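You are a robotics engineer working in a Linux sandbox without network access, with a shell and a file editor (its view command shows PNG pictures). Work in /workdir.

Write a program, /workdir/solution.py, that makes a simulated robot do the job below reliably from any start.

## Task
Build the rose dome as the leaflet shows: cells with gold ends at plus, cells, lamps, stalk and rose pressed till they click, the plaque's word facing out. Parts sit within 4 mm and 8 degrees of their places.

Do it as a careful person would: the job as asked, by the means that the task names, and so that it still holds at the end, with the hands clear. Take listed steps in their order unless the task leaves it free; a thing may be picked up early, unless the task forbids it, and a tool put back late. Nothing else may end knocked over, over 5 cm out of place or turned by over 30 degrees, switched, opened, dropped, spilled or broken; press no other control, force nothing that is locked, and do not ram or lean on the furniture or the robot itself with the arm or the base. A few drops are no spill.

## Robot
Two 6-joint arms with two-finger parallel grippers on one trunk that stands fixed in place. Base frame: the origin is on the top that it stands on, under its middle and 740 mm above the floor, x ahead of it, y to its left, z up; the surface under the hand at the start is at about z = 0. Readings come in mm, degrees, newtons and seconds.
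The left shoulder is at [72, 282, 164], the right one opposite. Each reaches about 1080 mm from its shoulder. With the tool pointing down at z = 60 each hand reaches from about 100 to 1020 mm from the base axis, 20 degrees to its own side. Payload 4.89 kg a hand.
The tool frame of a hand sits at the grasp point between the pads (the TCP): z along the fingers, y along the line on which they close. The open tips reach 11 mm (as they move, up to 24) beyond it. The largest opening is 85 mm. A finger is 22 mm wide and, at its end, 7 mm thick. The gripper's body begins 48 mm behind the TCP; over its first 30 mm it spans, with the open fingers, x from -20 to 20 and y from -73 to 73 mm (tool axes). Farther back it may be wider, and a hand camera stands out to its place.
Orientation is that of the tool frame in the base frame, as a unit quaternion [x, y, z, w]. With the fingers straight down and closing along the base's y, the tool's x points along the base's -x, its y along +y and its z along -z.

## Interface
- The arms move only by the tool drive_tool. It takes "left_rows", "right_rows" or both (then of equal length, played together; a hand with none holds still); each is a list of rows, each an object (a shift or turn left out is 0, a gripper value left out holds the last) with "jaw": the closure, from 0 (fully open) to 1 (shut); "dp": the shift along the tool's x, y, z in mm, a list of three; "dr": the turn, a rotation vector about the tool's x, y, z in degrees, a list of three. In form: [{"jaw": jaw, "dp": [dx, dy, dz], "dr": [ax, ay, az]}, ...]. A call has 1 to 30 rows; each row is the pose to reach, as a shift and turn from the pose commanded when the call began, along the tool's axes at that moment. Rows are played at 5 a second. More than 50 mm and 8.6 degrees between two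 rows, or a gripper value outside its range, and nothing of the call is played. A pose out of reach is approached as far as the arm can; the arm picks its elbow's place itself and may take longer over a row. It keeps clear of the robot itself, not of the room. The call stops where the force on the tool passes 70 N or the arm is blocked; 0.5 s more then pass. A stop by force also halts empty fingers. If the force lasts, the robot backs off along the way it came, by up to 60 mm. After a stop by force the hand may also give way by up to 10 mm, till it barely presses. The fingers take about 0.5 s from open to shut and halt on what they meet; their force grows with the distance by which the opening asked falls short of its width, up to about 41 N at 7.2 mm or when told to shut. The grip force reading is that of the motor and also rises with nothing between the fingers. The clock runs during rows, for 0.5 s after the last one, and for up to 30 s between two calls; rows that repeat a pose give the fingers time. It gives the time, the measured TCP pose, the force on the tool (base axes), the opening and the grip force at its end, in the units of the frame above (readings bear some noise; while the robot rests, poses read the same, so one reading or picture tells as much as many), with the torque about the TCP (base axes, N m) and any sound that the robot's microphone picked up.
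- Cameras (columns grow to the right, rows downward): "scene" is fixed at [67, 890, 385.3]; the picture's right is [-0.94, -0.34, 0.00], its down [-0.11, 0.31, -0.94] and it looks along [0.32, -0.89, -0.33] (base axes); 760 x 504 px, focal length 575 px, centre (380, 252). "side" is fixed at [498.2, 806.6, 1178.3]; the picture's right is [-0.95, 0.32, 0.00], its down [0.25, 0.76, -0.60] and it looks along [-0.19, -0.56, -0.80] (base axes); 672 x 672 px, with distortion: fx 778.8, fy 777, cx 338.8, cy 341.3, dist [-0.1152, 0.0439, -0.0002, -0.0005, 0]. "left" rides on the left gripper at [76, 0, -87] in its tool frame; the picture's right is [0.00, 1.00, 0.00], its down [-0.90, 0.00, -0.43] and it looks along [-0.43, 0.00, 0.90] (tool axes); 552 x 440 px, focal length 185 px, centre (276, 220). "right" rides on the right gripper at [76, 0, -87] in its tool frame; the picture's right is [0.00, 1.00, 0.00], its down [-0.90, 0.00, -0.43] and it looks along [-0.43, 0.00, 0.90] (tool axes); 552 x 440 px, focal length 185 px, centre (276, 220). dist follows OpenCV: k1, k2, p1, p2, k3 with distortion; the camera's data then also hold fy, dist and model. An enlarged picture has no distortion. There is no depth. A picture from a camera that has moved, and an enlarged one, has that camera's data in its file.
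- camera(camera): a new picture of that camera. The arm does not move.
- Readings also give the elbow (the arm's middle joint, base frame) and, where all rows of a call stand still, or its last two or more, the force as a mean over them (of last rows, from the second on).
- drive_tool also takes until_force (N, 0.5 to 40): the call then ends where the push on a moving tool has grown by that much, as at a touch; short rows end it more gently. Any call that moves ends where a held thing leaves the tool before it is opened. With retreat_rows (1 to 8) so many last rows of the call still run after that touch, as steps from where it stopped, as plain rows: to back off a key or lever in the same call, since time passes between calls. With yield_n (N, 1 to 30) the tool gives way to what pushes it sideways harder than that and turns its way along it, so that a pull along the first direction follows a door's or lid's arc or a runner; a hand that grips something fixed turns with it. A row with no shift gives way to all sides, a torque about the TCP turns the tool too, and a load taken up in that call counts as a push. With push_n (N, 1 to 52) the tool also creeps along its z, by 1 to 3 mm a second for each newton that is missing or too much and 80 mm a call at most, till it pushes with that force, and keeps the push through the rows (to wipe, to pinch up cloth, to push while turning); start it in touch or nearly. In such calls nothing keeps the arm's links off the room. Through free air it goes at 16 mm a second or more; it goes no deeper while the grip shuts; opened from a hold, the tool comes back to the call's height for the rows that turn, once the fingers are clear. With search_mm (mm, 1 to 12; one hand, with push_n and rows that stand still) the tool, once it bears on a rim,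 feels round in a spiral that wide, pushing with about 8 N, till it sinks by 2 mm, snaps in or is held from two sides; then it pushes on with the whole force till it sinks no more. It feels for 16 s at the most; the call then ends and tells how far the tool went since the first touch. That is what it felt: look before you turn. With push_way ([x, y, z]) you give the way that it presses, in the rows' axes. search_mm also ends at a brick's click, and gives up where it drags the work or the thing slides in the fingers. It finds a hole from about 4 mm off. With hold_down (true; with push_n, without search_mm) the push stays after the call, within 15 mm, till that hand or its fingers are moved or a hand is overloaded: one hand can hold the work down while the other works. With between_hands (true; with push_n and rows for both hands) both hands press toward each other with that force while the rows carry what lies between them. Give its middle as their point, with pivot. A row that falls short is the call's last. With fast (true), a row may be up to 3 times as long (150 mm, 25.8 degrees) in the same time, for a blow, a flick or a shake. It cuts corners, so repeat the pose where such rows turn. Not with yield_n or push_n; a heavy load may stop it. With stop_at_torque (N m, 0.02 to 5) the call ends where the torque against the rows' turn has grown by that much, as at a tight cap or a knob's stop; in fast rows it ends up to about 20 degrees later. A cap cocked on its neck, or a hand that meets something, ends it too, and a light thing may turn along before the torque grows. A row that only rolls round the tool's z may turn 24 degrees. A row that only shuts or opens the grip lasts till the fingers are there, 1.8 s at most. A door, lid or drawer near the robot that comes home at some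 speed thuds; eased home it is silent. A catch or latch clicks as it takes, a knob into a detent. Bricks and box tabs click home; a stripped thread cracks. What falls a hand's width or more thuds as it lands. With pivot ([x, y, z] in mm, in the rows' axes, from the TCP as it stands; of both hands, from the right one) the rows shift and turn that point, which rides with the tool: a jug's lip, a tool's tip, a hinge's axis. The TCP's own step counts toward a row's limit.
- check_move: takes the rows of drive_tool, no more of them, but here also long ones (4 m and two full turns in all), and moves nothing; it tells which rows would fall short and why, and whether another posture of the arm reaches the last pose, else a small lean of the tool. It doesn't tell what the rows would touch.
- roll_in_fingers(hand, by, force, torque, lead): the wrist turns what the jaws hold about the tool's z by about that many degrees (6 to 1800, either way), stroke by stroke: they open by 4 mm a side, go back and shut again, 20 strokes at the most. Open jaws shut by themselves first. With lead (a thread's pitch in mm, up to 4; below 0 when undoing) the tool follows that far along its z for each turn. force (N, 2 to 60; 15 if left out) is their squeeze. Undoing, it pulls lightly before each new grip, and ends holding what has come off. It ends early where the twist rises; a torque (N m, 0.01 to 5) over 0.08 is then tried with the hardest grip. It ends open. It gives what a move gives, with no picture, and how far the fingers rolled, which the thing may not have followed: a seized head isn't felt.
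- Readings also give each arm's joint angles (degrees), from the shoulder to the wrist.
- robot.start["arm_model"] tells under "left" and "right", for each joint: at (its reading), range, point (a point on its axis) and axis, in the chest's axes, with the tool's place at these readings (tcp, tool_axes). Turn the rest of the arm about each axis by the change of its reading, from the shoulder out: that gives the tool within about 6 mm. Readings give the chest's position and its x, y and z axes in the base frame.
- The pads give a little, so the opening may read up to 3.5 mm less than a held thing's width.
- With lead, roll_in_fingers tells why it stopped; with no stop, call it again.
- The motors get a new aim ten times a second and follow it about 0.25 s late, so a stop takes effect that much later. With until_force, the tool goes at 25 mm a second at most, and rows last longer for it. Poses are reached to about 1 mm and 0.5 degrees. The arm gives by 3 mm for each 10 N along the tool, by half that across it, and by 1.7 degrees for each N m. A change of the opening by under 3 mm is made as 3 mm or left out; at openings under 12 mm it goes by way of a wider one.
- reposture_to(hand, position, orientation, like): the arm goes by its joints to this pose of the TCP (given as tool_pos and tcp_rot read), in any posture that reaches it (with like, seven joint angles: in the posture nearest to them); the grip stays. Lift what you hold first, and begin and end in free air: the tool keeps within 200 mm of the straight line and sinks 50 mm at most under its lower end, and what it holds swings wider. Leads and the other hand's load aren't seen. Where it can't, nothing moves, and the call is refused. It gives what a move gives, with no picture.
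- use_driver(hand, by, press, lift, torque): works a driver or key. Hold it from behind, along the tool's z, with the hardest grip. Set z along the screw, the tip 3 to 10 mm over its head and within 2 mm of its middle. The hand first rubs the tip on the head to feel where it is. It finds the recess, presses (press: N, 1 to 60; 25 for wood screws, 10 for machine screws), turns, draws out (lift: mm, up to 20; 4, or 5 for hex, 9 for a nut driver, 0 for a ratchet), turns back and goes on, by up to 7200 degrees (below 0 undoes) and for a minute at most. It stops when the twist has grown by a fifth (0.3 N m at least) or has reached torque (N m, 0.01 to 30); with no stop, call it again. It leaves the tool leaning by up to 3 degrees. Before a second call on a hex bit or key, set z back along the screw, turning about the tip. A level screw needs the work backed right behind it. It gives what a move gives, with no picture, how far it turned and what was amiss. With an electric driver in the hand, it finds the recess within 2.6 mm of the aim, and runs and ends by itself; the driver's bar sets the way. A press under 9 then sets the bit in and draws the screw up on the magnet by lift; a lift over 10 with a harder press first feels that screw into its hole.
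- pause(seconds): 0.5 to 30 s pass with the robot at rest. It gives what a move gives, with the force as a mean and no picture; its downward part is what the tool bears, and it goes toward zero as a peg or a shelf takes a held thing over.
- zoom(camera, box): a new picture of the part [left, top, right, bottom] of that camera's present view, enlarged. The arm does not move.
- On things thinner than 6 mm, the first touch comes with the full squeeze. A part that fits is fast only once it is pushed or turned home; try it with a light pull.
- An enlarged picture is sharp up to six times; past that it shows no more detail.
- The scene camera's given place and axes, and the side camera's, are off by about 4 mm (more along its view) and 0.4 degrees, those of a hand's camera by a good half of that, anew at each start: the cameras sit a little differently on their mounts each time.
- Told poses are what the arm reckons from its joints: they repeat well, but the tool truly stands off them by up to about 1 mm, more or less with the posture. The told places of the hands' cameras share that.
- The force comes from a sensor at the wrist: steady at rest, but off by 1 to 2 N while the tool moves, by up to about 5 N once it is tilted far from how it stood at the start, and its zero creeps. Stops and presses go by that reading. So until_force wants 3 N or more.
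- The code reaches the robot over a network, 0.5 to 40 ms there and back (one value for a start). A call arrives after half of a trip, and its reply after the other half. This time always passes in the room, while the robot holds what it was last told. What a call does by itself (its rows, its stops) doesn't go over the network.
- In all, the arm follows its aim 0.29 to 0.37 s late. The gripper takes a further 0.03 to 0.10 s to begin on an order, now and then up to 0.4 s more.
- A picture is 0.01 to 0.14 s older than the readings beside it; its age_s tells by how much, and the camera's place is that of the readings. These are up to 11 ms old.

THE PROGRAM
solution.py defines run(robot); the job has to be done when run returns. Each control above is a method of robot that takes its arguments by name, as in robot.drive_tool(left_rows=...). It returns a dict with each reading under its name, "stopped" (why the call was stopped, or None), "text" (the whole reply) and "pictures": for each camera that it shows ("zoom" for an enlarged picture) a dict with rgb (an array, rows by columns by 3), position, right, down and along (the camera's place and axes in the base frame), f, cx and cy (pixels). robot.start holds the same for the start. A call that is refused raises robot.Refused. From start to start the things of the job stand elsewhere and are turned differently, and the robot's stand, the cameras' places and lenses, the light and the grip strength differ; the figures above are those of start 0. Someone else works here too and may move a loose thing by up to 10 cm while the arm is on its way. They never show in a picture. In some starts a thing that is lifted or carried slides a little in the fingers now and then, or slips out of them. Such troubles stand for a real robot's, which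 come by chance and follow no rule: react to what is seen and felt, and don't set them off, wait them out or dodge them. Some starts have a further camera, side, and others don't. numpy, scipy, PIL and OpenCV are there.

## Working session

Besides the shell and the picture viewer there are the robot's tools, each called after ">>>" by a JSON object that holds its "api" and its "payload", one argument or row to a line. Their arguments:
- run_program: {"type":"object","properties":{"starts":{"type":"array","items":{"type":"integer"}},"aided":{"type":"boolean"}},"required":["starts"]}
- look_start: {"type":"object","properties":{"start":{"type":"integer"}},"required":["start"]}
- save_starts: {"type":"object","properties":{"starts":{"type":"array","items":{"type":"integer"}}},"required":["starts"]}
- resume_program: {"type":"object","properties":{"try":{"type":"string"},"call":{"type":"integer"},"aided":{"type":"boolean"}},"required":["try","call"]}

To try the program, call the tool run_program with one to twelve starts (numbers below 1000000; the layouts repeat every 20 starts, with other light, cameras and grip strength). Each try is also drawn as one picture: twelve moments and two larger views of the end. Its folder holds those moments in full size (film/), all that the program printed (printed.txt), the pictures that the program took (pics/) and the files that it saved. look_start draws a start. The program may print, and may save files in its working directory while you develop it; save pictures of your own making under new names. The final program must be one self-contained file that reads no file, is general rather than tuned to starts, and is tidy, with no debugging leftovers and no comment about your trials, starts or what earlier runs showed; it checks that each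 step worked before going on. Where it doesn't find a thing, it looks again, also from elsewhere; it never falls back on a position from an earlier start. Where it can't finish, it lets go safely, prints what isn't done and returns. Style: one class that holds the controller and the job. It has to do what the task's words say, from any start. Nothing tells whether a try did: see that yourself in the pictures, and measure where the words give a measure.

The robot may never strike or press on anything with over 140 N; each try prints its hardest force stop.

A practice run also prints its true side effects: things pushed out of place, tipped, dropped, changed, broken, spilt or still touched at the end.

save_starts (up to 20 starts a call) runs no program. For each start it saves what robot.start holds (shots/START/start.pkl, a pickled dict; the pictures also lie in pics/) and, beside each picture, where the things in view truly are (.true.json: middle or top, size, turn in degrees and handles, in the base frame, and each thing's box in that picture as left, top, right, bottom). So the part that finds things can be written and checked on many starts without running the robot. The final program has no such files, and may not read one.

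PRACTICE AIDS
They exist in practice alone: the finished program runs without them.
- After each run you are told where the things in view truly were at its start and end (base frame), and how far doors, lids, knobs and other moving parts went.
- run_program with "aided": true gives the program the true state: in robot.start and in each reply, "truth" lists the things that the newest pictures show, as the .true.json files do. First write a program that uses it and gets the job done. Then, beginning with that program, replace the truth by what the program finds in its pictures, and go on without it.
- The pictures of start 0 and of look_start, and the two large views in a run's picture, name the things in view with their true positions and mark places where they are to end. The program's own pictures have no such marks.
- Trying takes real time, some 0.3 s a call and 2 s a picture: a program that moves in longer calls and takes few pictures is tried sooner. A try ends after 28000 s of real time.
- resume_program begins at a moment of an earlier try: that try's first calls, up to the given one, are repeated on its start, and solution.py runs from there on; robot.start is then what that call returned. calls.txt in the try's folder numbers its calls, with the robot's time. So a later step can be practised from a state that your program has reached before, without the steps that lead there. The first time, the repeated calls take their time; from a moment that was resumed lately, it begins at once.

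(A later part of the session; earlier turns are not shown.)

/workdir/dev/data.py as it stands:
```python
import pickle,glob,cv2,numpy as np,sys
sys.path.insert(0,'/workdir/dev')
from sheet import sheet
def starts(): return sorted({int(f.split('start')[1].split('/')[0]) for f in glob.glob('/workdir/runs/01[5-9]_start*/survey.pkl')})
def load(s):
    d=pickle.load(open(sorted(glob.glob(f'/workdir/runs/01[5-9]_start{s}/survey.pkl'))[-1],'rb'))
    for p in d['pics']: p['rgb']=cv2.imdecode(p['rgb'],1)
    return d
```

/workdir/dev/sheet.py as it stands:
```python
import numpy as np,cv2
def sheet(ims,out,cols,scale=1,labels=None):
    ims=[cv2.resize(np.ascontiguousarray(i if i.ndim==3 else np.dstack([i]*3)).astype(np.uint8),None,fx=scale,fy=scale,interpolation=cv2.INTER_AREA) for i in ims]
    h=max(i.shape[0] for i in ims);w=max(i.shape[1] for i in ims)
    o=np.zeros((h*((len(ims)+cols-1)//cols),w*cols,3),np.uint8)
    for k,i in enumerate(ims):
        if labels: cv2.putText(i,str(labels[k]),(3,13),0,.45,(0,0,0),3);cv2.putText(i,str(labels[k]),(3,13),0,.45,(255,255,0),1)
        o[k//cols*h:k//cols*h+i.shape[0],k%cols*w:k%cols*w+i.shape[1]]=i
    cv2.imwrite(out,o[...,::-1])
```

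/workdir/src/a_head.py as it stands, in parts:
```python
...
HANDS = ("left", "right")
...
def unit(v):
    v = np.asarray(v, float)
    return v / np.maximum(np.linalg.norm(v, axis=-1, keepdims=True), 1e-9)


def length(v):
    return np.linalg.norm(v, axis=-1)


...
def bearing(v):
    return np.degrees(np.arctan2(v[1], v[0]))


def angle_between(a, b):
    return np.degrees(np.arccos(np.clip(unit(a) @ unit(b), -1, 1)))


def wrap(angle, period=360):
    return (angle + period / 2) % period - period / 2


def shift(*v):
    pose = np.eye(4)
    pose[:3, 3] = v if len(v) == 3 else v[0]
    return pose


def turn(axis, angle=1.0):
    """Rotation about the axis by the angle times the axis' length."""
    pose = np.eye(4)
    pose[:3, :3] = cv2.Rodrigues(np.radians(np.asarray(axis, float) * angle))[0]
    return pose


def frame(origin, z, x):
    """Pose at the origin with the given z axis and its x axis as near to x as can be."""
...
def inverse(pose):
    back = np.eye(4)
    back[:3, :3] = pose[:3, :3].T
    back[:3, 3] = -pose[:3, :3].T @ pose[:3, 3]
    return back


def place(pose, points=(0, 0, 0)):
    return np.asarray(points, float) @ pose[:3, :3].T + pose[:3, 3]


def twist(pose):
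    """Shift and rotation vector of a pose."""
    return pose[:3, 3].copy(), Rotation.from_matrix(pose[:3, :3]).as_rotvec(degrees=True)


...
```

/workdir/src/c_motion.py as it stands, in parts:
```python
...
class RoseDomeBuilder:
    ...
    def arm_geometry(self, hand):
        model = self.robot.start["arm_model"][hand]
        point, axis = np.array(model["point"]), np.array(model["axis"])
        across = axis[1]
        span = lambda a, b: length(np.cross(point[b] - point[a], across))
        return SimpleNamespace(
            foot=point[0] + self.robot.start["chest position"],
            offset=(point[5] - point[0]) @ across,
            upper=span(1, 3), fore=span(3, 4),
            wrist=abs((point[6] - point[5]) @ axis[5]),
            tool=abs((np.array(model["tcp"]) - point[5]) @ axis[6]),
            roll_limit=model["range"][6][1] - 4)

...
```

View /tmp/m.png

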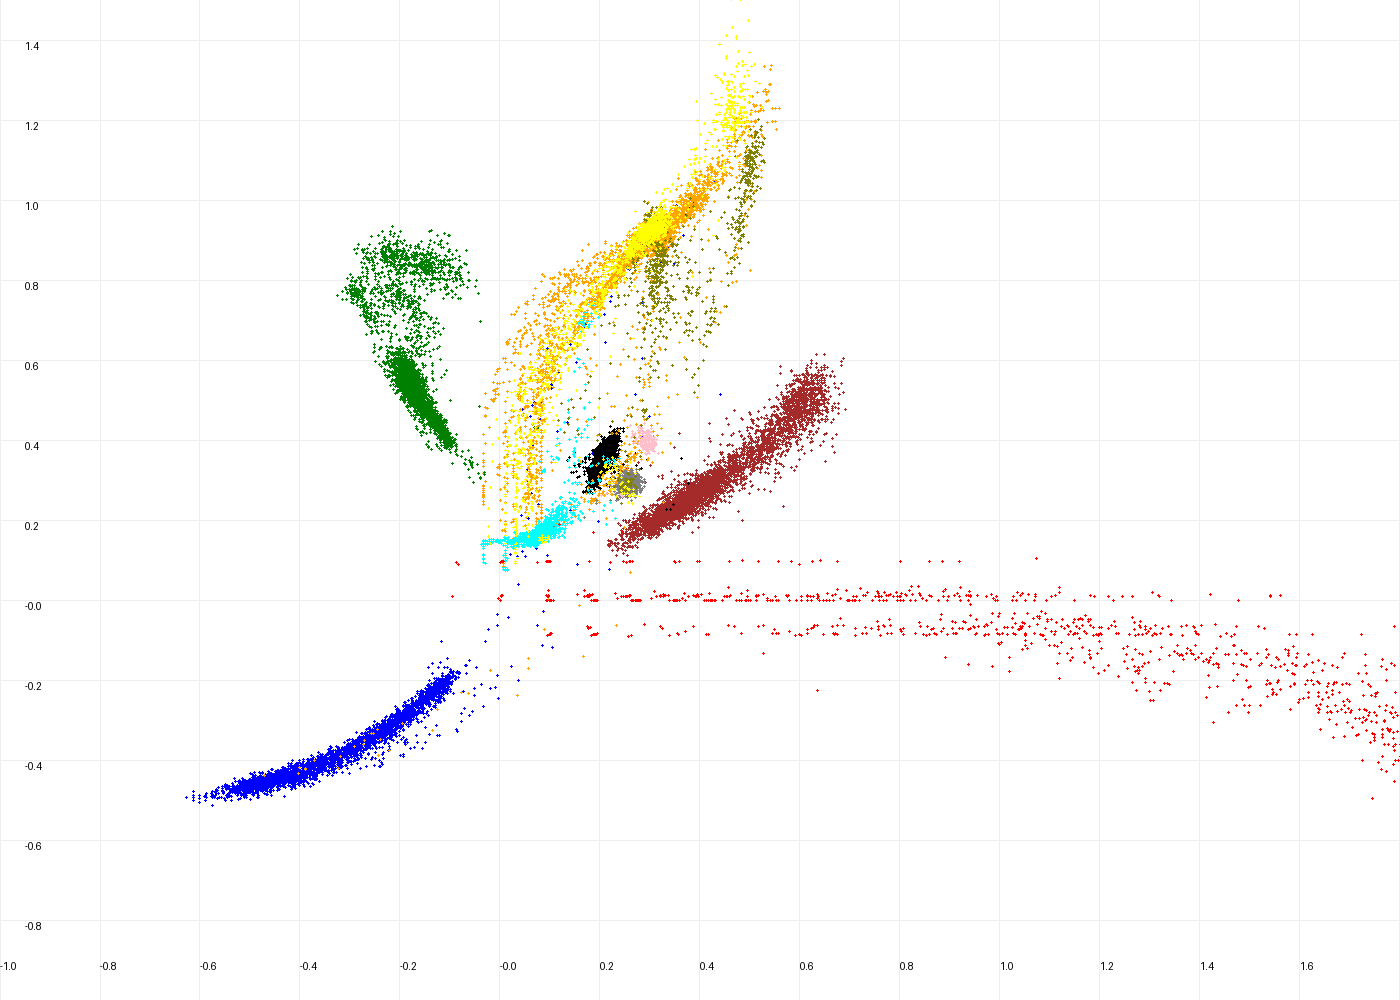

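```bash
cd /workdir/src && cat > b_vision.py <<'E'
def thinned(poses, count):
    return [poses[int(round(k))] for k in np.linspace(0, len(poses) - 1, min(count, len(poses)) + 1)[1:]]


# ---------------------------------------------------------------- pictures

def ramp(value, low, high):
    return np.clip((value - low) / (high - low), 0, 1)


# Each colour field rises by about 1 on entering that colour. u = log(R/G), v = log(G/B), b = log(brightness).
FIELDS = {
    "blue": lambda u, v, b: ramp(-u - v, -0.2, 0.55),
    "green": lambda u, v, b: ramp(0.3 * v - u, -0.08, 0.25),
    "brass": lambda u, v, b: ramp(v - np.maximum(0, u - 0.42), 0.25, 0.6) * ramp(u, -0.14, -0.06),
    "red": lambda u, v, b: np.maximum(ramp(u - v, 0.35, 1.0), ramp(b - 0.4 * u, 3.3, 2.7)),
    "walnut": lambda u, v, b: 2.0 * np.clip(u - v, -0.1, 0.3) - 0.7 * b,
    "white": lambda u, v, b: b - 2.0 * np.clip(u + v, 0.0, 0.5),
    "dark": lambda u, v, b: -1.3 * b,
    "light": lambda u, v, b: 1.3 * b,
}
TABLE_TINT = np.array([1.185, 1.0, 0.78])


def camera_pose(picture):
    return frame(picture["position"], picture["along"], picture["right"])


def white_balance(rgb):
    """Gains that give the wood, which fills most of an overview, its usual tint."""
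    pixels = rgb[::5, ::5].reshape(-1, 3) + 1.0
    pixels = pixels[(pixels.max(1) < 245) & (pixels.sum(1) > np.percentile(pixels.sum(1), 25))]
    return TABLE_TINT / np.median(pixels / pixels[:, 1:2], axis=0)


def make_view(picture, gains, camera, covered=()):
    """A picture as colour coordinates, with its camera's pose and the solids of the hand that hide parts of it."""
    red, green, blue = np.log(cv2.GaussianBlur(picture["rgb"].astype(np.float32), (0, 0), 1.0) * np.float32(gains) + 10).T
    view = SimpleNamespace(colour=((red - green).T, (green - blue).T, ((red + green + blue) / 3).T), fields={},
                           camera=camera, f=picture["f"], centre=np.array([picture["cx"], picture["cy"]]) - 0.5,
                           free=np.ones(red.T.shape, np.uint8))
    for solid in covered:
        cv2.fillConvexPoly(view.free, cv2.convexHull(project(view, solid).astype(np.int32)), 0)
    return view


def field(view, colour):
    if colour not in view.fields:
        view.fields[colour] = np.ascontiguousarray(FIELDS[colour](*view.colour), np.float32)
    return view.fields[colour]


def project(view, points):
    seen = place(inverse(view.camera), points)
    return view.centre + view.f * seen[..., :2] / np.maximum(seen[..., 2:], 1.0)


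def sight(view, pixels):
    flat = (np.asarray(pixels, float) - view.centre) / view.f
    return np.concatenate([flat, np.ones_like(flat[..., :1])], -1) @ view.camera[:3, :3].T


def on_level(view, pixels, height):
    way = sight(view, pixels)
    return place(view.camera) + way * (height - view.camera[2, 3]) / np.minimum(way[..., 2:], -1e-3)


def sample(image, pixels):
    pixels = np.asarray(pixels, np.float32)
    grid = pixels.reshape(-1, pixels.shape[-2], 2)
    return cv2.remap(image, grid, None, cv2.INTER_LINEAR, borderMode=cv2.BORDER_REPLICATE).reshape(pixels.shape[:-1])


def in_sight(view, pixels):
    inside = ((pixels > 2) & (pixels < np.array(view.free.shape[::-1]) - 3)).all(-1)
    return inside & (sample(view.free, pixels) > 0)


# ---------------------------------------------------------------- fitting models to pictures

def contour(kind, pose, view):
    """Points of the model's visible outlines: (shape, point, pixel, outward normal) for each shape."""
    eye = place(inverse(pose), place(view.camera))
    hulls = []
    for shape in kind.shapes:
        pixels = project(view, place(pose, shape.points))
        order = cv2.convexHull(pixels.astype(np.float32), returnPoints=False)[:, 0]
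        corners = pixels[order]
        sides = np.roll(corners, -1, 0) - corners
        hulls.append((shape.points[order], corners, sides, unit(sides[:, ::-1] * (1, -1))))
    for shape, (points, corners, sides, normals) in zip(kind.shapes, hulls):
        if shape.colour is None or (shape.flat and (eye[2] - points[0, 2]) * shape.flat < 0):
            continue
        run = np.concatenate([[0], np.cumsum(length(sides))])
        at = (np.arange(shape.count) + 0.5) * run[-1] / shape.count
        side = np.minimum(np.searchsorted(run, at, "right") - 1, len(sides) - 1)
        share = ((at - run[side]) / np.maximum(length(sides[side]), 1e-6))[:, None]
        local = points[side] * (1 - share) + np.roll(points, -1, 0)[side] * share
        pixels = project(view, place(pose, local))
        shown = in_sight(view, pixels)
        for other, (_, rim, _, outward) in zip(kind.shapes, hulls):
            if other is not shape and not other.flat:
                inside = (pixels @ outward.T - (rim * outward).sum(1)).max(1) < 1.5
                nearer = (eye[2] - local[:, 2]) * (other.points[:, 2].mean() - local[:, 2]) > 0
                shown &= ~(inside & (nearer | (other.colour == shape.colour and not shape.flat)))
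        if shown.any():
            yield shape, place(pose, local[shown]), pixels[shown], normals[side][shown]


def edges(kind, pose, view, span):
    """Looks for the model's edges within the span. Rows: point, normal of the edge's plane, gap, weight, found."""
    rows = [np.zeros((0, 9))]
    for shape, points, pixels, normals in contour(kind, pose, view):
        size = place(inverse(view.camera), points)[:, 2] / view.f
        half = int(np.clip(span / size.mean(), 4, 18)) + 3
        step = max(1.0, span / size.mean() / 18)
        offsets = np.arange(-half, half + 1) * step
        profile = shape.sign * sample(field(view, shape.colour), pixels[:, None] + offsets[:, None] * normals[:, None])
        fall = (profile[:, :-4] + profile[:, 1:-3] - profile[:, 3:-1] - profile[:, 4:]) / 2
        best = 1 + np.argmax(fall[:, 1:-1] * np.exp(-0.5 * (offsets[3:-3] / offsets[-3]) ** 2), axis=1)
        before, peak, after = (fall[np.arange(len(best)), best + k] for k in (-1, 0, 1))
        fine = np.clip((after - before) / np.maximum(2 * (2 * peak - before - after), 1e-6), -1, 1)
        found = pixels + (offsets[2:-2][best] + fine * step)[:, None] * normals
        plane = unit(np.cross(sight(view, found + normals[:, ::-1] * (-1, 1)), sight(view, found)))
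        gap = -((points - place(view.camera)) * plane).sum(1)
        strength = ramp(peak, 0.06, 0.3) * (peak >= np.maximum(before, after))
        noise = np.hypot(shape.slack, size)
        rows.append(np.column_stack([points, plane, gap, 1 / noise, strength]))
    return np.vstack(rows)


def fit(kind, seed, views, spread, spans=(8, 5, 3, 2, 1.2), mount=None):
    """Fits the model's pose to the views. spread: how far each of the six coordinates may stray from the seed.

    With mount (the like for the camera), the cameras' common error is fitted too and the views are corrected.
    Returns the pose, the share of the outline that the pictures bear out, and the cameras' correction.
    """
    pose, correction, rows = seed, np.eye(4), np.zeros((0, 9))
    stiffness = 1 / np.square(np.concatenate([spread, mount or ()]))
    moved = np.zeros(len(stiffness))
    for span in spans:
        middle = place(pose, kind.middle)
        matches = [edges(kind, pose, view, span) for view in views]
        rows = np.vstack(matches)
        if len(rows) < 12:
            return pose, 0.0, correction
        point, plane, gap, weight, strength = rows[:, :3], rows[:, 3:6], rows[:, 6], rows[:, 7], rows[:, 8]
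        slopes = np.hstack([plane, np.radians(np.cross(point - middle, plane))])
        if mount:
            slopes = np.hstack([slopes, np.vstack([
                -np.hstack([m[:, 3:6] @ v.camera[:3, :3],
                            np.radians(np.cross(m[:, :3] - place(v.camera), m[:, 3:6])) @ v.camera[:3, :3]])
                for m, v in zip(matches, views)])])
        change = np.zeros(len(moved))
        for scale in span * np.array([0.8, 0.5, 0.3, 0.2, 0.15]):
            miss = (gap - slopes @ change) / np.hypot(scale, 1 / weight)
            trust = 0.2 * strength * weight ** 2 / (1 + miss ** 2) ** 2
            change = np.linalg.solve(slopes.T * trust @ slopes + np.diag(stiffness), slopes.T * trust @ gap - stiffness * moved)
        moved += change
        pose = shift(middle + change[:3]) @ turn(change[3:6]) @ shift(-middle) @ pose
        if mount:
            nudge = shift(change[6:9]) @ turn(change[9:])
            correction = correction @ nudge
            for view in views:
                view.camera = view.camera @ nudge
        rows[:, 6] -= slopes @ change
    return pose, float(np.mean(rows[:, 8] * np.exp(-0.125 * (rows[:, 6] * rows[:, 7]) ** 2))), correction


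# ---------------------------------------------------------------- the parts

def lathe(*profile, at=(0, 0)):
    """Points on circles given as (radius, height)."""
    around = np.linspace(0, 2 * np.pi, 60, endpoint=False)
    return np.vstack([np.column_stack([at[0] + r * np.cos(around), at[1] + r * np.sin(around), np.full(60, z)])
                      for r, z in profile])


def cuboid(xs, ys, zs):
    return np.array(list(itertools.product(xs, ys, zs)), float)


def solid(colour, points, count=40, slack=0.25):
    """A convex piece of a part. slack: how far its true outline may stray from the model's."""
    return SimpleNamespace(colour=colour, points=points, count=count, slack=slack, sign=1, flat=0)


def patch(colour, points, count=20, sign=1, faces=1, slack=0.25):
    """A level patch that is seen from above (faces=1) or below; with sign=-1 it is a gap in that colour."""
    return SimpleNamespace(colour=colour, points=points, count=count, slack=slack, sign=sign, flat=faces)


E
cat > b_parts.py <<'E'
def leaf(way):
    along = np.array([6.5, 10, 16, 24, 32, 40, 48])
    half = np.array([0.5, 7, 11.3, 13, 11.3, 6.8, 0])
    rise = np.interp(along, [6.5, 24, 48], [6, 12, 12])
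    return np.vstack([np.column_stack([way * along, side * half, rise]) for side in (1, -1)])


SOCKETS = (-36, 0, 36)
BASE = SimpleNamespace(name="base", middle=(0, 0, 15), shapes=[
    solid("walnut", lathe((70, 0), (70, 30)), 90),
    solid("walnut", cuboid((-30, 30), (-97, -60), (0, 16)), 50),
    patch("dark", cuboid((-25.5, 25.5), (-87.5, -84.5), (16,)), 24),
    *[patch("dark", lathe((3 if x == 0 else 2.5, 30), at=(x, 0)), 14) for x in SOCKETS]])
CELL = SimpleNamespace(name="cell", middle=(0, 0, 0), shapes=[
    solid("blue", lathe((7, -25), (7, 11.5)), 60),
    solid("brass", lathe((7, 11.5), (7, 24)), 30)])
DECK = SimpleNamespace(name="deck", middle=(0, 0, 4), shapes=[
    solid("green", lathe((52, 0), (52, 4)), 90),
    solid("green", lathe((15, 4), (15, 18))),
    patch("dark", lathe((8.5, 18)), 20),
    *[patch("green", lathe((9, 4), at=(x, 0)), 24, sign=-1) for x in (-36, 36)]])
LAMP = SimpleNamespace(name="lamp", middle=(0, 0, 17), shapes=[
    solid("white", lathe((1.2, 0), (2.25, 1.5), (2.25, 10)), 16, 0.4),
    solid("white", lathe((7, 10), (7, 24)), 44),
    solid("brass", lathe((5, 24), (4.5, 27), (2, 29)), 20)])
STALK = SimpleNamespace(name="stalk", middle=(0, 0, 30), shapes=[
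    solid("green", lathe((6.5, 10), (6.5, 34)), 44),
    solid("green", lathe((2.5, 34), (2.5, 72), (0.8, 76)), 50)])
COLLAR = SimpleNamespace(name="collar", middle=(0, 0, 9), shapes=[
    solid("green", lathe((6.5, 0), (6.5, 17)), 40),
    patch("dark", lathe((3, 17)), 20),
    *[solid("green", leaf(way), 36, 0.6) for way in (1, -1)]])
ROSE = SimpleNamespace(name="rose", middle=(0, 0, 20), shapes=[
    solid("green", lathe((8, 0), (8, 11)), 50),
    solid("red", lathe((10, 12), (18, 19), (22.5, 28), (24, 38), (24, 45), (19, 52)), 60, 1.2)])
PLAQUE = SimpleNamespace(name="plaque", middle=(0, 0, 18), shapes=[
    solid("brass", cuboid((-25, 25), (-1, 1), (0, 28)), 90)])
DOME = SimpleNamespace(name="dome", middle=(0, 0, 80), shapes=[
    solid("brass", lathe((59, 0), (59, 6)), 100),
    solid("brass", lathe((11, 140), (11, 154), (5, 160)), 40, 0.4)])

GRIPPER = np.array([(0, y, -63, 22) for y in (-52, -20, 20, 52)] + [(0, 0, -105, 44), (45, 0, -100, 22), (80, 0, -98, 26)], float)
LEAFLET_WIDTH, LEAFLET_HEIGHT, LEAFLET_DEPTH, LEAFLET_SLOPE = 420, 265, 200, 54


E
cat > ../dev/vis.py <<'E'
import sys;sys.path.insert(0,'/workdir/dev')
from data import *
exec(''.join(open('/workdir/src/'+f).read() for f in ('a_head.py','b_vision.py','b_parts.py')))
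np.set_printoptions(precision=2,suppress=True,linewidth=200)
KINDS={'base':BASE,'cell':CELL,'lamp':LAMP,'deck':DECK,'stalk':STALK,'collar':COLLAR,'rose head':ROSE,'plaque':PLAQUE,'clear':DOME}
def true_pose(tag,t):
    c=np.array(t['centre']);T=shift(c)@turn(Z,t['yaw'])
    if tag=='base': return T@shift(0,13.5,-15)
    if tag=='cell': return T@turn(Y,90)
    if tag=='lamp': return T@turn(X,90)@shift(0,0,-14.5)
    return T@shift(0,0,-t['size'][2]/2)
def gains(d,h): return white_balance(np.hstack([p['rgb'] for p in d['pics'] if p['tag']=='tile' and p['hand']==h]))
def groups(d,tag,h=None):
    G={}
    for p in d['pics']:
        if p['tag']==tag and h in (None,p['hand']): G.setdefault(tuple(p['P']),[]).append(p)
    return list(G.values())
def views(pics,g,corr=np.eye(4)):
    V=[make_view(p,g,camera_pose(p)@corr) for p in pics]
    for v,p in zip(V,pics): v.rgb=p['rgb']
    return V
def overlay(kind,pose,v,col=(255,0,255),im=None):
    im=v.rgb.copy() if im is None else im
    for sh,pt,px,n in contour(kind,pose,v):
        for q in px: cv2.circle(im,tuple(np.round(q*8).astype(int)),9,col,-1,cv2.LINE_AA,3)
    return im
MOUNT=(2,2,2,.25,.25,.25)
def calib(d,h):
    pics=groups(d,'base',h)[0];V=views(pics,gains(d,h))
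    T=true_pose('base',pics[0]['thing'])
    pose,s,c=fit(BASE,T,V,(20,20,.5,.1,.1,20),(8,5,3,2,1.5,1.2,1.2),MOUNT)
    return pose,s,c,V,T
def err(pose,T,kind):
    return np.r_[place(pose,kind.middle)-place(T,kind.middle),angle_between(pose[:3,2],T[:3,2]),wrap(bearing(pose[:3,0])-bearing(T[:3,0]))]
E
cd ..; python3 - <<'E'
import sys;sys.path.insert(0,'dev')
from vis import *
import time
for s in starts()[:8]:
    d=load(s)
    for h in HANDS:
        t=time.time();pose,sup,c,V,T=calib(d,h)
        print(s,h[0],err(pose,T,BASE),round(sup,2),*twist(c),round(time.time()-t,2))
sheet([overlay(BASE,pose,v) for v in V],'/tmp/m.png',2,1.5)
E
```

```text
24 l [ 0.75  0.32 -0.06  0.06  0.38] 0.73 [-0.47  1.4  -3.45] [-0.36  0.05 -0.09] 0.1
24 r [ 0.14 -0.14  0.08  0.05 -0.24] 0.73 [-1.68 -0.78 -2.48] [-0.13 -0.18 -0.13] 0.1
25 l [ 1.71 -0.32  0.03  0.03  1.11] 0.67 [-0.72  1.69 -0.57] [-0.23 -0.07 -0.09] 0.1
25 r [ 1.22 -0.76 -0.39  0.04 -0.78] 0.71 [ 0.11  0.93 -7.72] [ 0.14 -0.    0.05] 0.09
26 l [-0.31 -0.7   0.21  0.05 -0.28] 0.72 [ 1.45 -0.51  1.72] [-0.02  0.16 -0.2 ] 0.09
26 r [-0.37  0.14 -0.13  0.06  0.27] 0.76 [-1.57  1.21 -0.79] [-0.27  0.01 -0.09] 0.09
27 l [0.86 0.24 0.14 0.04 0.16] 0.74 [-0.74  2.02  1.52] [-0.09 -0.03  0.09] 0.09
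27 r [ 0.26 -0.51  0.12  0.06 -0.07] 0.7 [ 0.05  1.09 -1.41] [-0.22  0.08  0.05] 0.09
28 l [ 0.34  0.34 -0.    0.05 -0.84] 0.74 [-0.18  1.44 -1.87] [-0.17 -0.19  0.22] 0.09
28 r [ 0.65  0.77 -0.16  0.05  0.79] 0.75 [-0.01  2.12 -1.21] [-0.12  0.01 -0.05] 0.09
29 l [ 0.14  0.53  0.06  0.05 -0.8 ] 0.71 [ 1.48 -0.3  -2.49] [ 0.02  0.05 -0.22] 0.09
29 r [-0.19  0.35 -0.07  0.05  0.57] 0.75 [ 0.98  2.48 -0.43] [0.   0.08 0.2 ] 0.09
30 l [-1.46  0.83  0.13  0.04  0.55] 0.69 [-0.64 -0.69 -1.  ] [-0.22 -0.06  0.17] 0.09
30 r [-1.01  0.21 -0.14  0.04 -1.66] 0.72 [ 1.05  3.09 -1.02] [-0.41  0.02 -0.04] 0.09
31 l [-0.26  1.33 -0.1   0.04  0.35] 0.7 [ 1.74  2.1  -0.15] [-0.27  0.12  0.01] 0.09
31 r [0.72 1.2  0.05 0.06 0.08] 0.71 [-0.22  1.43 -0.35] [ 0.06 -0.03  0.31] 0.1
```

View /tmp/m.png

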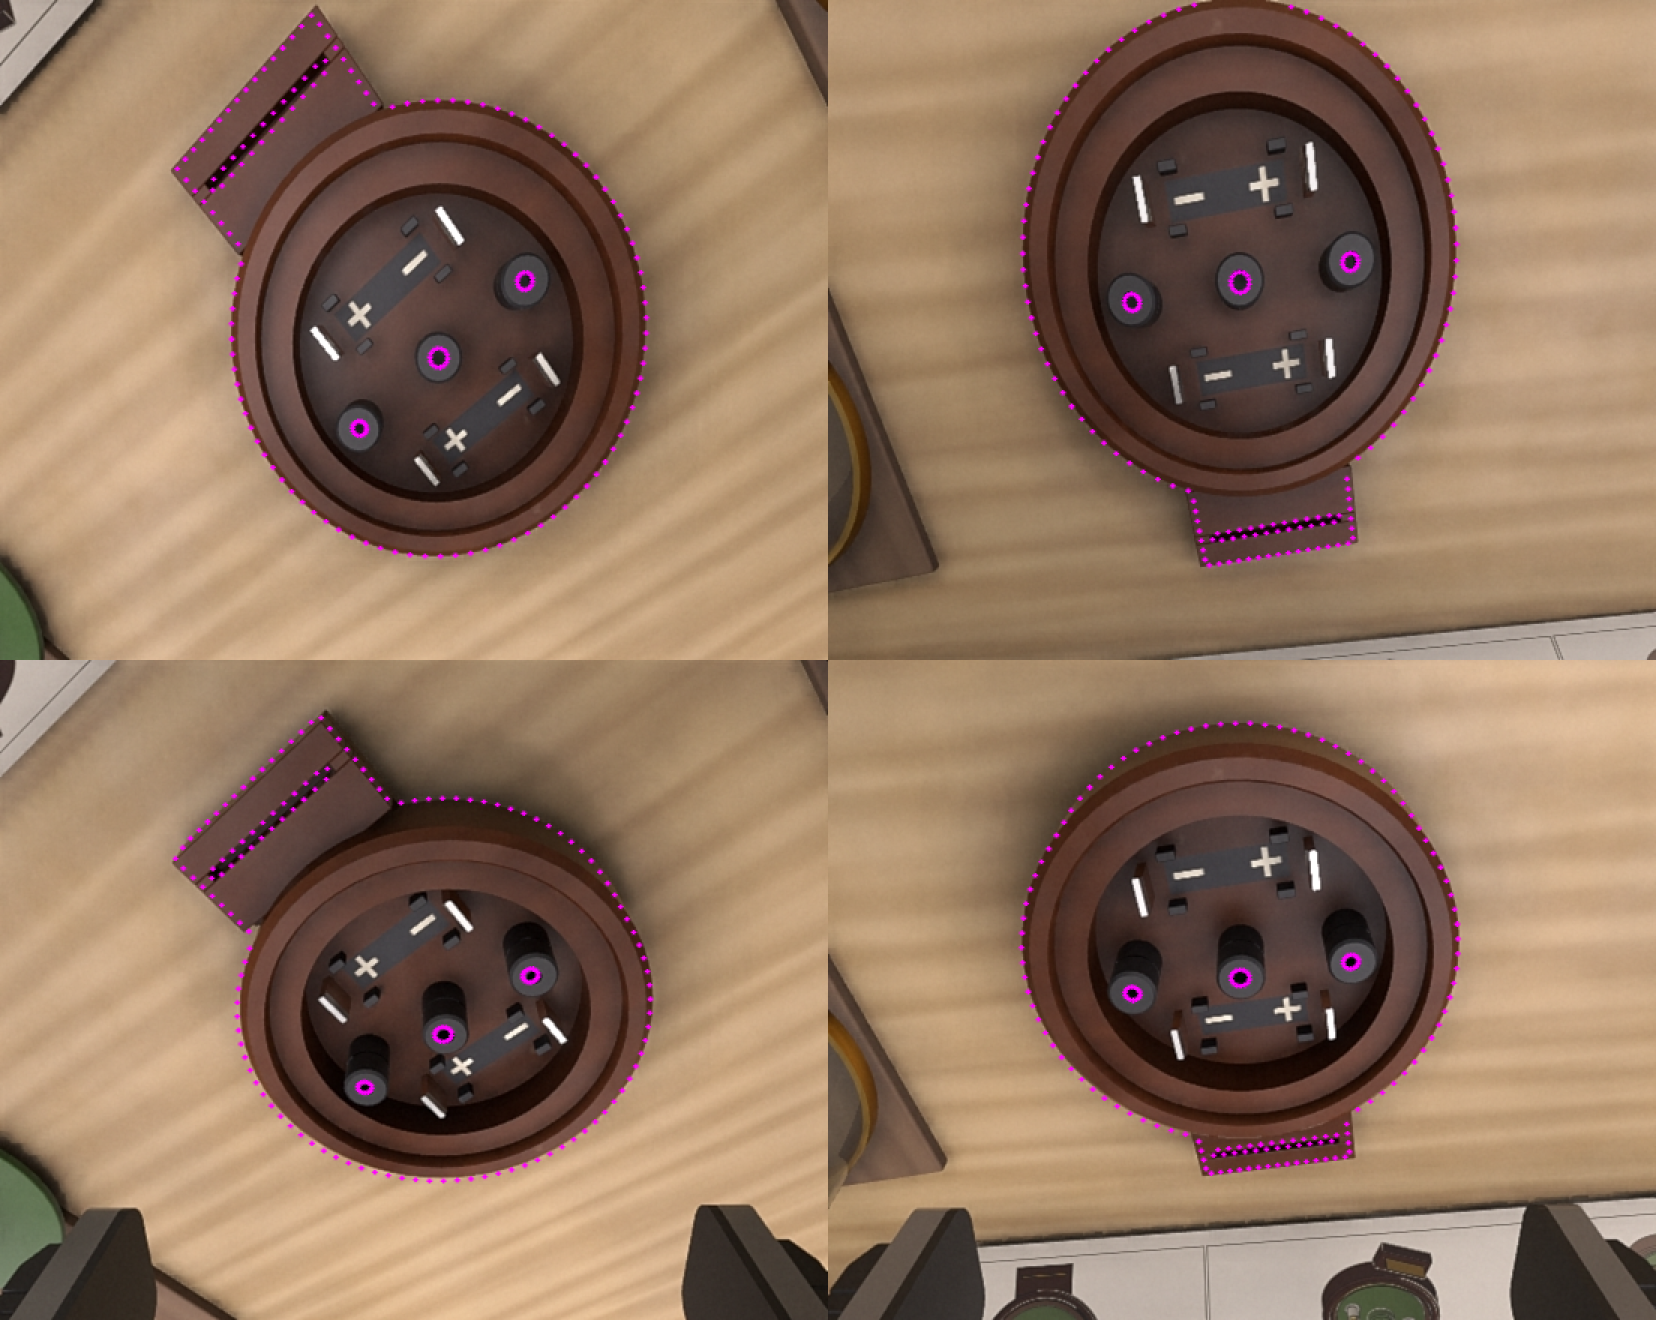

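```bash
cd /workdir; cat > dev/dims.py <<'E'
import sys;sys.path.insert(0,'/workdir/dev')
from vis import *
import vis
src=open('/workdir/src/b_vision.py').read()
src=src[src.index('def contour'):src.index('def fit')]
src=src.replace("hulls.append((shape.points[order],","shape.order=order;hulls.append((shape.points[order],")
src=src.replace("            yield shape,","            IDX.append((kind.shapes.index(shape),shape.order[side][shown],np.roll(shape.order,-1)[side][shown],share[shown]));yield shape,")
src=src.replace("def contour","def contour2").replace("def edges","def edges2").replace("in contour(","in contour2(")
IDX=[]
exec(src)
def refine(make,p0,items,spread,mount=None,iters=5,prior=2.0,spans=(3,2,1.2),tprior=None):
    names=list(p0);p=np.array([p0[n] for n in names],float);pi=p.copy()
    for it in range(iters):
        K=make(**dict(zip(names,p)));D=[make(**dict(zip(names,p+.01*np.eye(len(p))[i]))) for i in range(len(p))]
        A=np.eye(len(p))/prior**2;b=-(p-pi)/prior**2;S=[];E=[]
        for item in items:
            V=item['V']
            item['pose'],s,c=fit(K,item['pose'],V,spread,spans,mount and np.array(mount)*.5);pose=item['pose'];S.append(s)
            mid=place(pose,K.middle);J=[];G=[];W=[]
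            for v in V:
                IDX.clear();m=edges2(K,pose,v,1.5)
                if not len(m): continue
                dp=np.stack([np.vstack([((d.shapes[k].points-K.shapes[k].points)[a]*(1-sh)+(d.shapes[k].points-K.shapes[k].points)[bb]*sh)/.01 for k,a,bb,sh in IDX])@pose[:3,:3].T for d in D],1)
                j=[np.einsum('npk,nk->np',dp,m[:,3:6]),m[:,3:6],np.radians(np.cross(m[:,:3]-mid,m[:,3:6]))]
                if mount: j+=[-m[:,3:6]@v.camera[:3,:3],-np.radians(np.cross(m[:,:3]-place(v.camera),m[:,3:6]))@v.camera[:3,:3]]
                J.append(np.hstack(j));G.append(m[:,6]);W.append(.2*m[:,8]*m[:,7]**2/(1+(m[:,6]*m[:,7]/2)**2)**2)
            J=np.vstack(J);G=np.concatenate(G);W=np.concatenate(W);n=len(p)
            H=J.T*W@J;g=J.T*W@G
            e=np.r_[place(pose,K.middle)-place(item['T'],K.middle),twist(pose@inverse(item['T']))[1]];E.append(e)
            st=1/np.square(np.r_[tprior if tprior is not None else [.6,.6,.6,5,5,5],mount or []]);e0=np.r_[e,twist(item.setdefault('c',np.eye(4))@c)[0],twist(item['c']@c)[1]] if mount else e
            if mount: item['c']=item['c']@c
            H[n:,n:]+=np.diag(st);g[n:]-=st*e0
            Hi=np.linalg.inv(H[n:,n:]);A+=H[:n,:n]-H[:n,n:]@Hi@H[n:,:n];b+=g[:n]-H[:n,n:]@Hi@g[n:]
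        p=p+np.linalg.solve(A,b)
    E=np.array(E);print('support %.3f min %.2f'%(np.mean(S),min(S)),'err mean',E.mean(0),'sd',E.std(0))
    print({n:round(float(x),2) for n,x in zip(names,p)})
    return make(**dict(zip(names,p)))
E
cat > /tmp/d1.py <<'E'
import sys;sys.path.insert(0,'/workdir/dev')
from dims import *
def make(R,zc,rc,bx,by,bz,sx,s0,s1,xs,zs,r0,r1,rl,zl,mx,my,mz):
    return SimpleNamespace(middle=(0,0,15),shapes=[solid('walnut',lathe((R,0),(R,zc),(rc,30)),90),solid('walnut',cuboid((-bx,bx),(by,-60),(0,bz)),50),
      patch('dark',cuboid((-sx,sx),(s0,s1),(bz,)),24),*[patch('dark',lathe((r0 if k==0 else r1,zs),at=(k*xs,0)),14) for k in(-1,0,1)],patch('dark',lathe((rl,zl)),1)])
items=[]
for s in starts()[::2]:
    d=load(s)
    for h in HANDS:
        pics=groups(d,'base',h)[0];T=true_pose('base',pics[0]['thing'])
        V=views(pics,gains(d,h));pose,_,c=fit(BASE,T,V,(20,20,.5,.1,.1,20),(8,5,3,2),MOUNT)
        items.append(dict(V=V,T=T,pose=pose,c=c))
K=refine(make,dict(R=70,zc=27,rc=68,bx=30,by=-97,bz=16,sx=25.5,s0=-87.5,s1=-84.5,xs=36,zs=30,r0=3,r1=2.5,rl=49,zl=24,mx=0,my=0,mz=0),items,(20,20,.1,.03,.03,20),MOUNT,iters=8,tprior=[.6,.6,.3,.1,.1,1])
C=np.array([np.r_[twist(i['c'])] for i in items]);print(C.mean(0),C.std(0))
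sheet([overlay(K,items[3]['pose'],v) for v in items[3]['V'][1:3]],'/tmp/m.png',2,1.6)
E
python3 /tmp/d1.py
```

```text
Traceback (most recent call last):
  File "/tmp/d1.py", line 13, in <module>
    K=refine(make,dict(R=70,zc=27,rc=68,bx=30,by=-97,bz=16,sx=25.5,s0=-87.5,s1=-84.5,xs=36,zs=30,r0=3,r1=2.5,rl=49,zl=24,mx=0,my=0,mz=0),items,(20,20,.1,.03,.03,20),MOUNT,iters=8,tprior=[.6,.6,.3,.1,.1,1])
  File "/workdir/dev/dims.py", line 18, in refine
    item['pose'],s,c=fit(K,item['pose'],V,spread,spans,mount and np.array(mount)*.5);pose=item['pose'];S.append(s)
                     ~~~^^^^^^^^^^^^^^^^^^^^^^^^^^^^^^^^^^^^^^^^^^^^^^^^^^^^^^^^^^^^
  File "<string>", line 238, in fit
ValueError: The truth value of an array with more than one element is ambiguous. Use a.any() or a.all()
```

View /tmp/m.png

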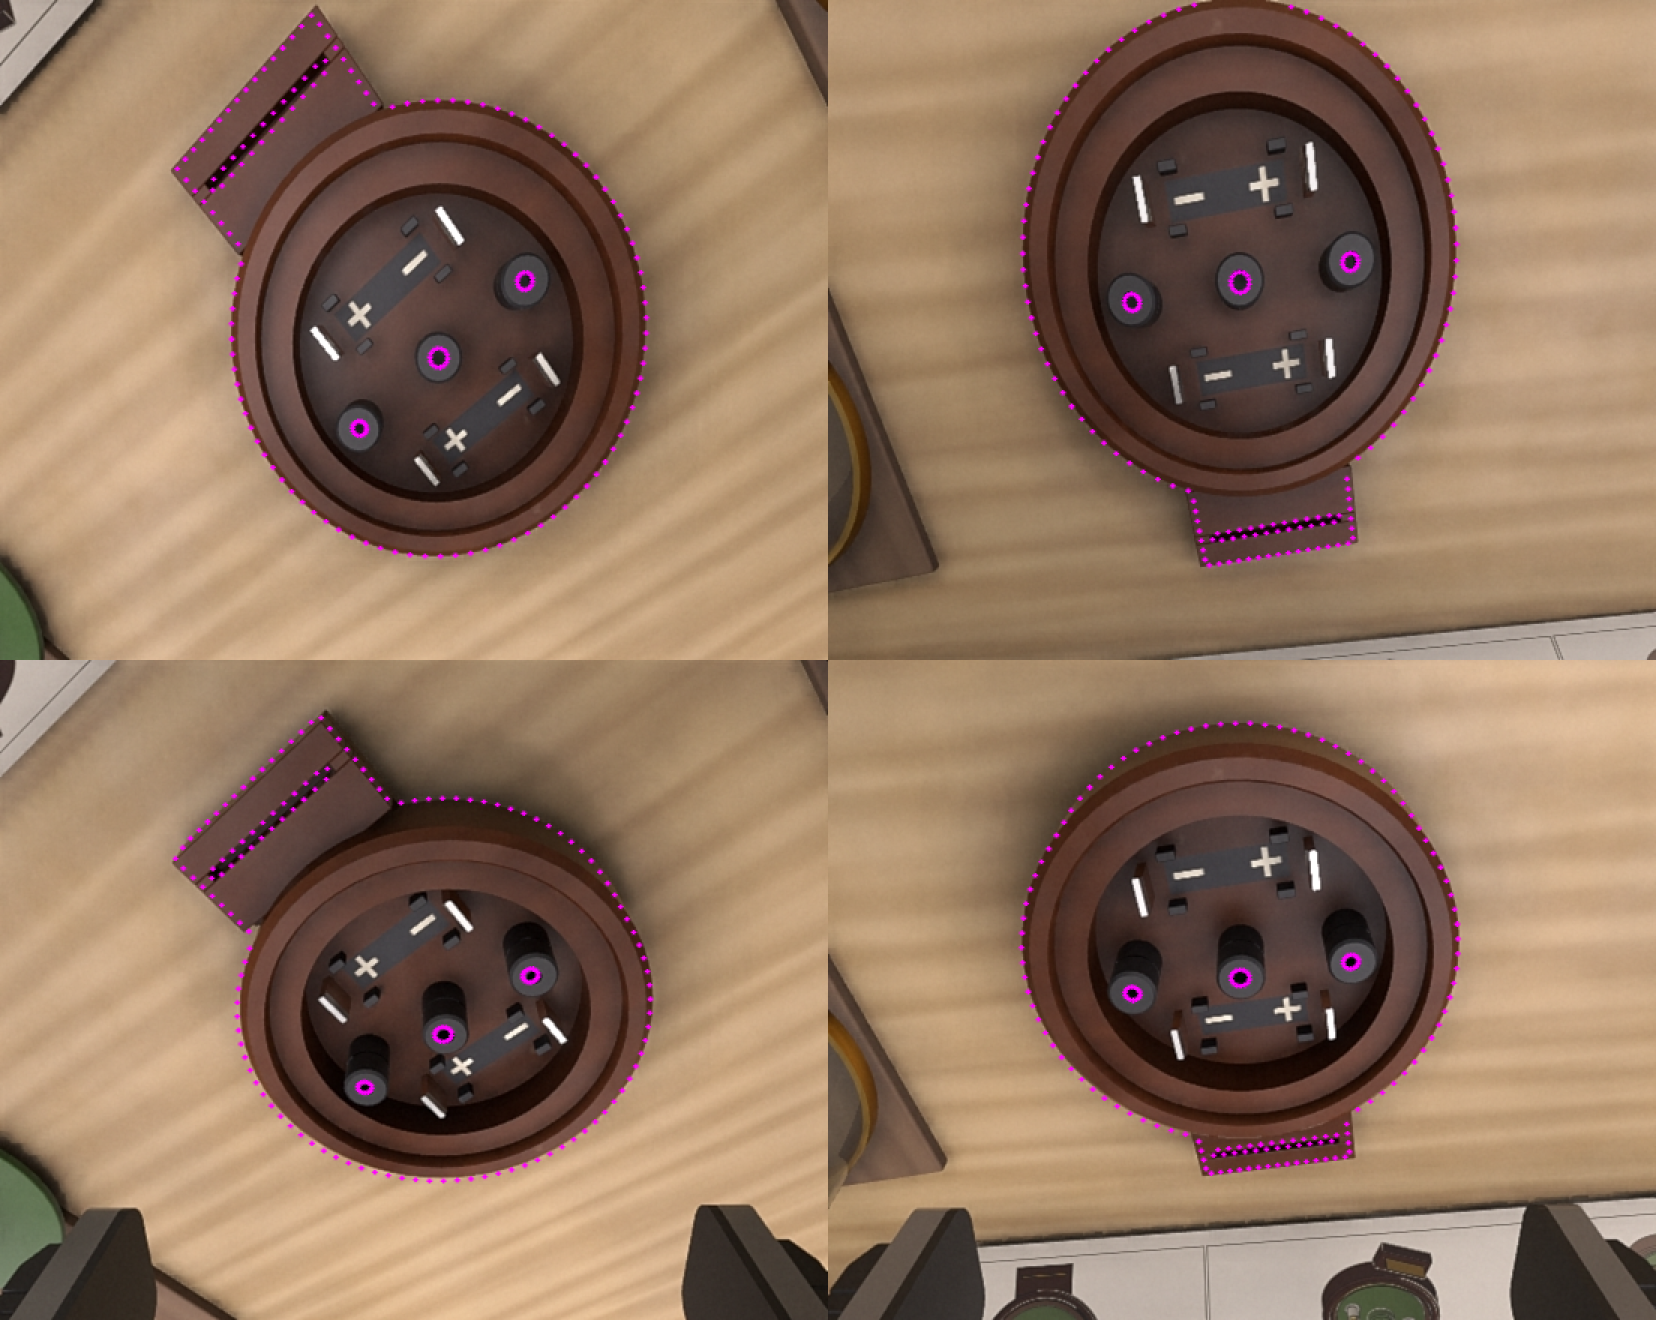

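```bash
cd /workdir; sed -i 's/mount and np.array(mount)\*.5/mount and tuple(np.array(mount)*.5)/' dev/dims.py; python3 - <<'E'
s=open('/tmp/d1.py').read()
s=s.replace("patch('dark',lathe((rl,zl)),1)","*[patch('light',cuboid((a*rl,a*mx),(b*my-mz,b*my+mz),(zl,)),10) for a in(1,-1) for b in(1,-1)]").replace("rl=49,zl=24,mx=0,my=0,mz=0","rl=26.4,zl=20,mx=28.4,my=27.6,mz=6")
open('/tmp/d1.py','w').write(s)
E
python3 /tmp/d1.py
```

```text
Traceback (most recent call last):
  File "/tmp/d1.py", line 13, in <module>
    K=refine(make,dict(R=70,zc=27,rc=68,bx=30,by=-97,bz=16,sx=25.5,s0=-87.5,s1=-84.5,xs=36,zs=30,r0=3,r1=2.5,rl=26.4,zl=20,mx=28.4,my=27.6,mz=6),items,(20,20,.1,.03,.03,20),MOUNT,iters=8,tprior=[.6,.6,.3,.1,.1,1])
  File "/workdir/dev/dims.py", line 21, in refine
    IDX.clear();m=edges2(K,pose,v,1.5)
                  ~~~~~~^^^^^^^^^^^^^^
  File "<string>", line 33, in edges2
  File "<string>", line 27, in contour2
ValueError: operands could not be broadcast together with shapes (180,3) (8,3) 
```

```bash
cd /workdir; sed -i 's/kind.shapes.index(shape)/[x is shape for x in kind.shapes].index(True)/' dev/dims.py; python3 /tmp/d1.py
```

```text
support 0.915 min 0.89 err mean [ 0.09  0.19  0.07 -0.    0.02  0.01] sd [0.78 0.76 0.18 0.03 0.05 0.3 ]
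{'R': 69.61, 'zc': 27.0, 'rc': 66.83, 'bx': 31.69, 'by': -96.54, 'bz': 15.96, 'sx': 25.78, 's0': -87.31, 's1': -84.55, 'xs': 35.94, 'zs': 30.15, 'r0': 2.76, 'r1': 2.21, 'rl': 26.0, 'zl': 20.2, 'mx': 28.91, 'my': 28.0, 'mz': 6.51}
[-0.1  -0.51  1.06 -0.16 -0.02 -0.03] [1.08 1.48 3.08 0.16 0.12 0.19]
```

```bash
cd /workdir; python3 - <<'E'
s=open('src/b_parts.py').read()
a=s.index('BASE = ');b=s.index('CELL = ')
s=s[:a]+'''BASE = SimpleNamespace(name="base", middle=(0, 0, 15), shapes=[
    solid("walnut", lathe((69.6, 0), (69.6, 27), (66.8, 30)), 90),
    solid("walnut", cuboid((-31.7, 31.7), (-96.6, -60), (0, 16)), 50),
    patch("dark", cuboid((-25.8, 25.8), (-87.35, -84.6), (16,)), 24),
    *[patch("dark", lathe((2.75 if x == 0 else 2.2, 30), at=(x, 0)), 14) for x in SOCKETS],
    *[patch("light", cuboid((26 * x, 29 * x), (21.5 * y, 34.5 * y), (20.1,)), 10) for x in (1, -1) for y in (1, -1)]])
'''+s[b:]
open('src/b_parts.py','w').write(s)
s=open('dev/vis.py').read()
s=s.replace("MOUNT=(2,2,2,.25,.25,.25)","MOUNT=(1.6,1.6,3.2,.25,.25,.25)")
s+='''
def cal(s,d=None):
    import os
    f=f'/tmp/cal{s}.pkl'
    if not os.path.exists(f):
        d=d or load(s);pickle.dump({h:(calib(d,h)[2],gains(d,h)) for h in HANDS},open(f,'wb'))
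    return pickle.load(open(f,'rb'))
def items_for(tag,ss=None,keep=lambda t:True):
    out=[]
    for s in ss or starts():
        d=load(s);C=cal(s,d)
        for pics in groups(d,tag):
            if not keep(pics[0]['thing']) or (s==28 and tag=='clear'): continue
            c,g=C[pics[0]['hand']];T=true_pose(tag,pics[0]['thing'])
            out.append(dict(V=views(pics,g,c),T=T,pose=T,s=s,t=pics[0]['thing']))
    return out
'''
open('dev/vis.py','w').write(s)
E
rm -f /tmp/cal*.pkl; cat > /tmp/d2.py <<'E'
import sys;sys.path.insert(0,'/workdir/dev')
from dims import *
N=SimpleNamespace
ims=[]
def go(tag,make,p,keep=lambda t:True,spread=(5,5,5,5,5,5),**kw):
    print(tag);items=items_for(tag,starts()[::2] if tag in('cell','lamp') else None,keep)
    K=refine(make,p,items,spread,**kw)
    ims.extend([overlay(K,items[3]['pose'],v) for v in items[3]['V'][:2]])
go('cell',lambda r,z0,z1,z2,rg:N(middle=(0,0,0),shapes=[solid('blue',lathe((r,z0),(r,z1)),60),solid('brass',lathe((rg,z1),(rg,z2)),30)]),dict(r=7,z0=-25,z1=11.5,z2=24,rg=7))
go('lamp',lambda r0,z0,rp,za,zb,r,r1,r2,z2,r3,z3:N(middle=(0,0,17),shapes=[solid('white',lathe((r0,z0),(rp,z0+1.5),(rp,za)),16,.4),solid('white',lathe((r,za),(r,zb)),44),solid('brass',lathe((r1,zb),(r2,z2),(r3,z3)),20)]),dict(r0=1.2,z0=0,rp=2.25,za=10,zb=24,r=7,r1=5,r2=4.5,z2=27,r3=2,z3=29))
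go('deck',lambda R,t,rh,h,ri,ro,xo:N(middle=(0,0,4),shapes=[solid('green',lathe((R,0),(R,t)),90),solid('green',lathe((rh,t),(rh,h))),patch('green',lathe((ri,h)),20,sign=-1),*[patch('green',lathe((ro,t),at=(k*xo,0)),24,sign=-1) for k in(1,-1)]]),dict(R=52,t=4,rh=15,h=18,ri=8.5,ro=9,xo=36),lambda t:t['tilt']<2)
go('stalk',lambda r,z0,z1,rr,z2,rt,z3:N(middle=(0,0,30),shapes=[solid('green',lathe((r,z0),(r,z1)),44),solid('green',lathe((rr,z1),(rr,z2),(rt,z3)),50)]),dict(r=6.5,z0=10,z1=34,rr=2.5,z2=72,rt=.8,z3=76))
go('rose head',lambda r,z0,z1,a,b,c,d,e,f,zt:N(middle=(0,0,20),shapes=[solid('green',lathe((r,z0),(r,z1)),50),solid('red',lathe((a,12),(b,19),(c,28),(d,38),(e,45),(f,zt)),60,1.2)]),dict(r=8,z0=0,z1=11,a=10,b=18,c=22.5,d=24,e=24,f=19,zt=52),tprior=[.6,.6,.6,1,1,5])
go('plaque',lambda x,y,z:N(middle=(0,0,18),shapes=[solid('brass',cuboid((-x,x),(-y,y),(0,z)),90)]),dict(x=25,y=1,z=28))
go('clear',lambda R,z0,h,r,k0,k1,r2,k2:N(middle=(0,0,80),shapes=[solid('brass',lathe((R,z0),(R,h)),100),solid('brass',lathe((r,k0),(r,k1),(r2,k2)),40,.4)]),dict(R=59,z0=0,h=6,r=11,k0=140,k1=154,r2=5,k2=160),lambda t:t['tilt']<2)
sheet(ims,'/tmp/m.png',4,.85)
E
python3 /tmp/d2.py
```

```text
cell
support 0.846 min 0.76 err mean [ 0.07 -0.03  0.6   0.6   0.33 -0.1 ] sd [0.92 0.86 0.38 0.28 1.3  0.34]
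{'r': 6.91, 'z0': -25.09, 'z1': 10.71, 'z2': 23.52, 'rg': 6.99}
lamp
support 0.807 min 0.27 err mean [-0.07  0.1   0.59 -0.02 -0.06 -0.17] sd [1.1  1.02 0.39 0.91 1.05 0.46]
{'r0': 0.88, 'z0': -0.21, 'rp': 1.65, 'za': 9.35, 'zb': 23.44, 'r': 7.03, 'r1': 5.04, 'r2': 4.67, 'z2': 26.45, 'r3': 1.79, 'z3': 28.44}
deck
support 0.883 min 0.86 err mean [-0.01  0.1   1.01 -0.13  0.09 -0.02] sd [0.88 0.72 0.23 0.13 0.11 0.35]
{'R': 52.55, 't': 3.11, 'rh': 15.0, 'h': 17.51, 'ri': 8.44, 'ro': 8.68, 'xo': 35.83}
stalk
support 0.908 min 0.85 err mean [ 0.03  0.17  0.02 -0.08 -0.03  0.36] sd [0.63 0.56 0.28 0.24 0.15 0.73]
{'r': 6.38, 'z0': 11.22, 'z1': 35.16, 'rr': 2.39, 'z2': 72.71, 'rt': 1.04, 'z3': 75.65}
rose head
support 0.804 min 0.74 err mean [ 0.12  0.12  0.1   0.02 -0.   -0.32] sd [0.5  0.51 0.38 0.48 0.27 0.49]
{'r': 8.39, 'z0': -0.38, 'z1': 11.0, 'a': 10.0, 'b': 15.68, 'c': 20.69, 'd': 23.38, 'e': 23.73, 'f': 20.89, 'zt': 51.04}
plaque
support 0.794 min 0.67 err mean [0.04 0.2  0.25 0.03 0.15 0.12] sd [0.69 1.21 1.74 0.58 1.02 0.34]
{'x': 24.73, 'y': 1.11, 'z': 27.27}
clear
support 0.764 min 0.67 err mean [ 0.03  0.09  0.09  0.14 -0.01  1.09] sd [0.54 0.62 0.29 0.1  0.1  1.57]
{'R': 59.32, 'z0': 1.7, 'h': 9.32, 'r': 10.62, 'k0': 142.69, 'k1': 156.87, 'r2': 5.0, 'k2': 160.0}
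```

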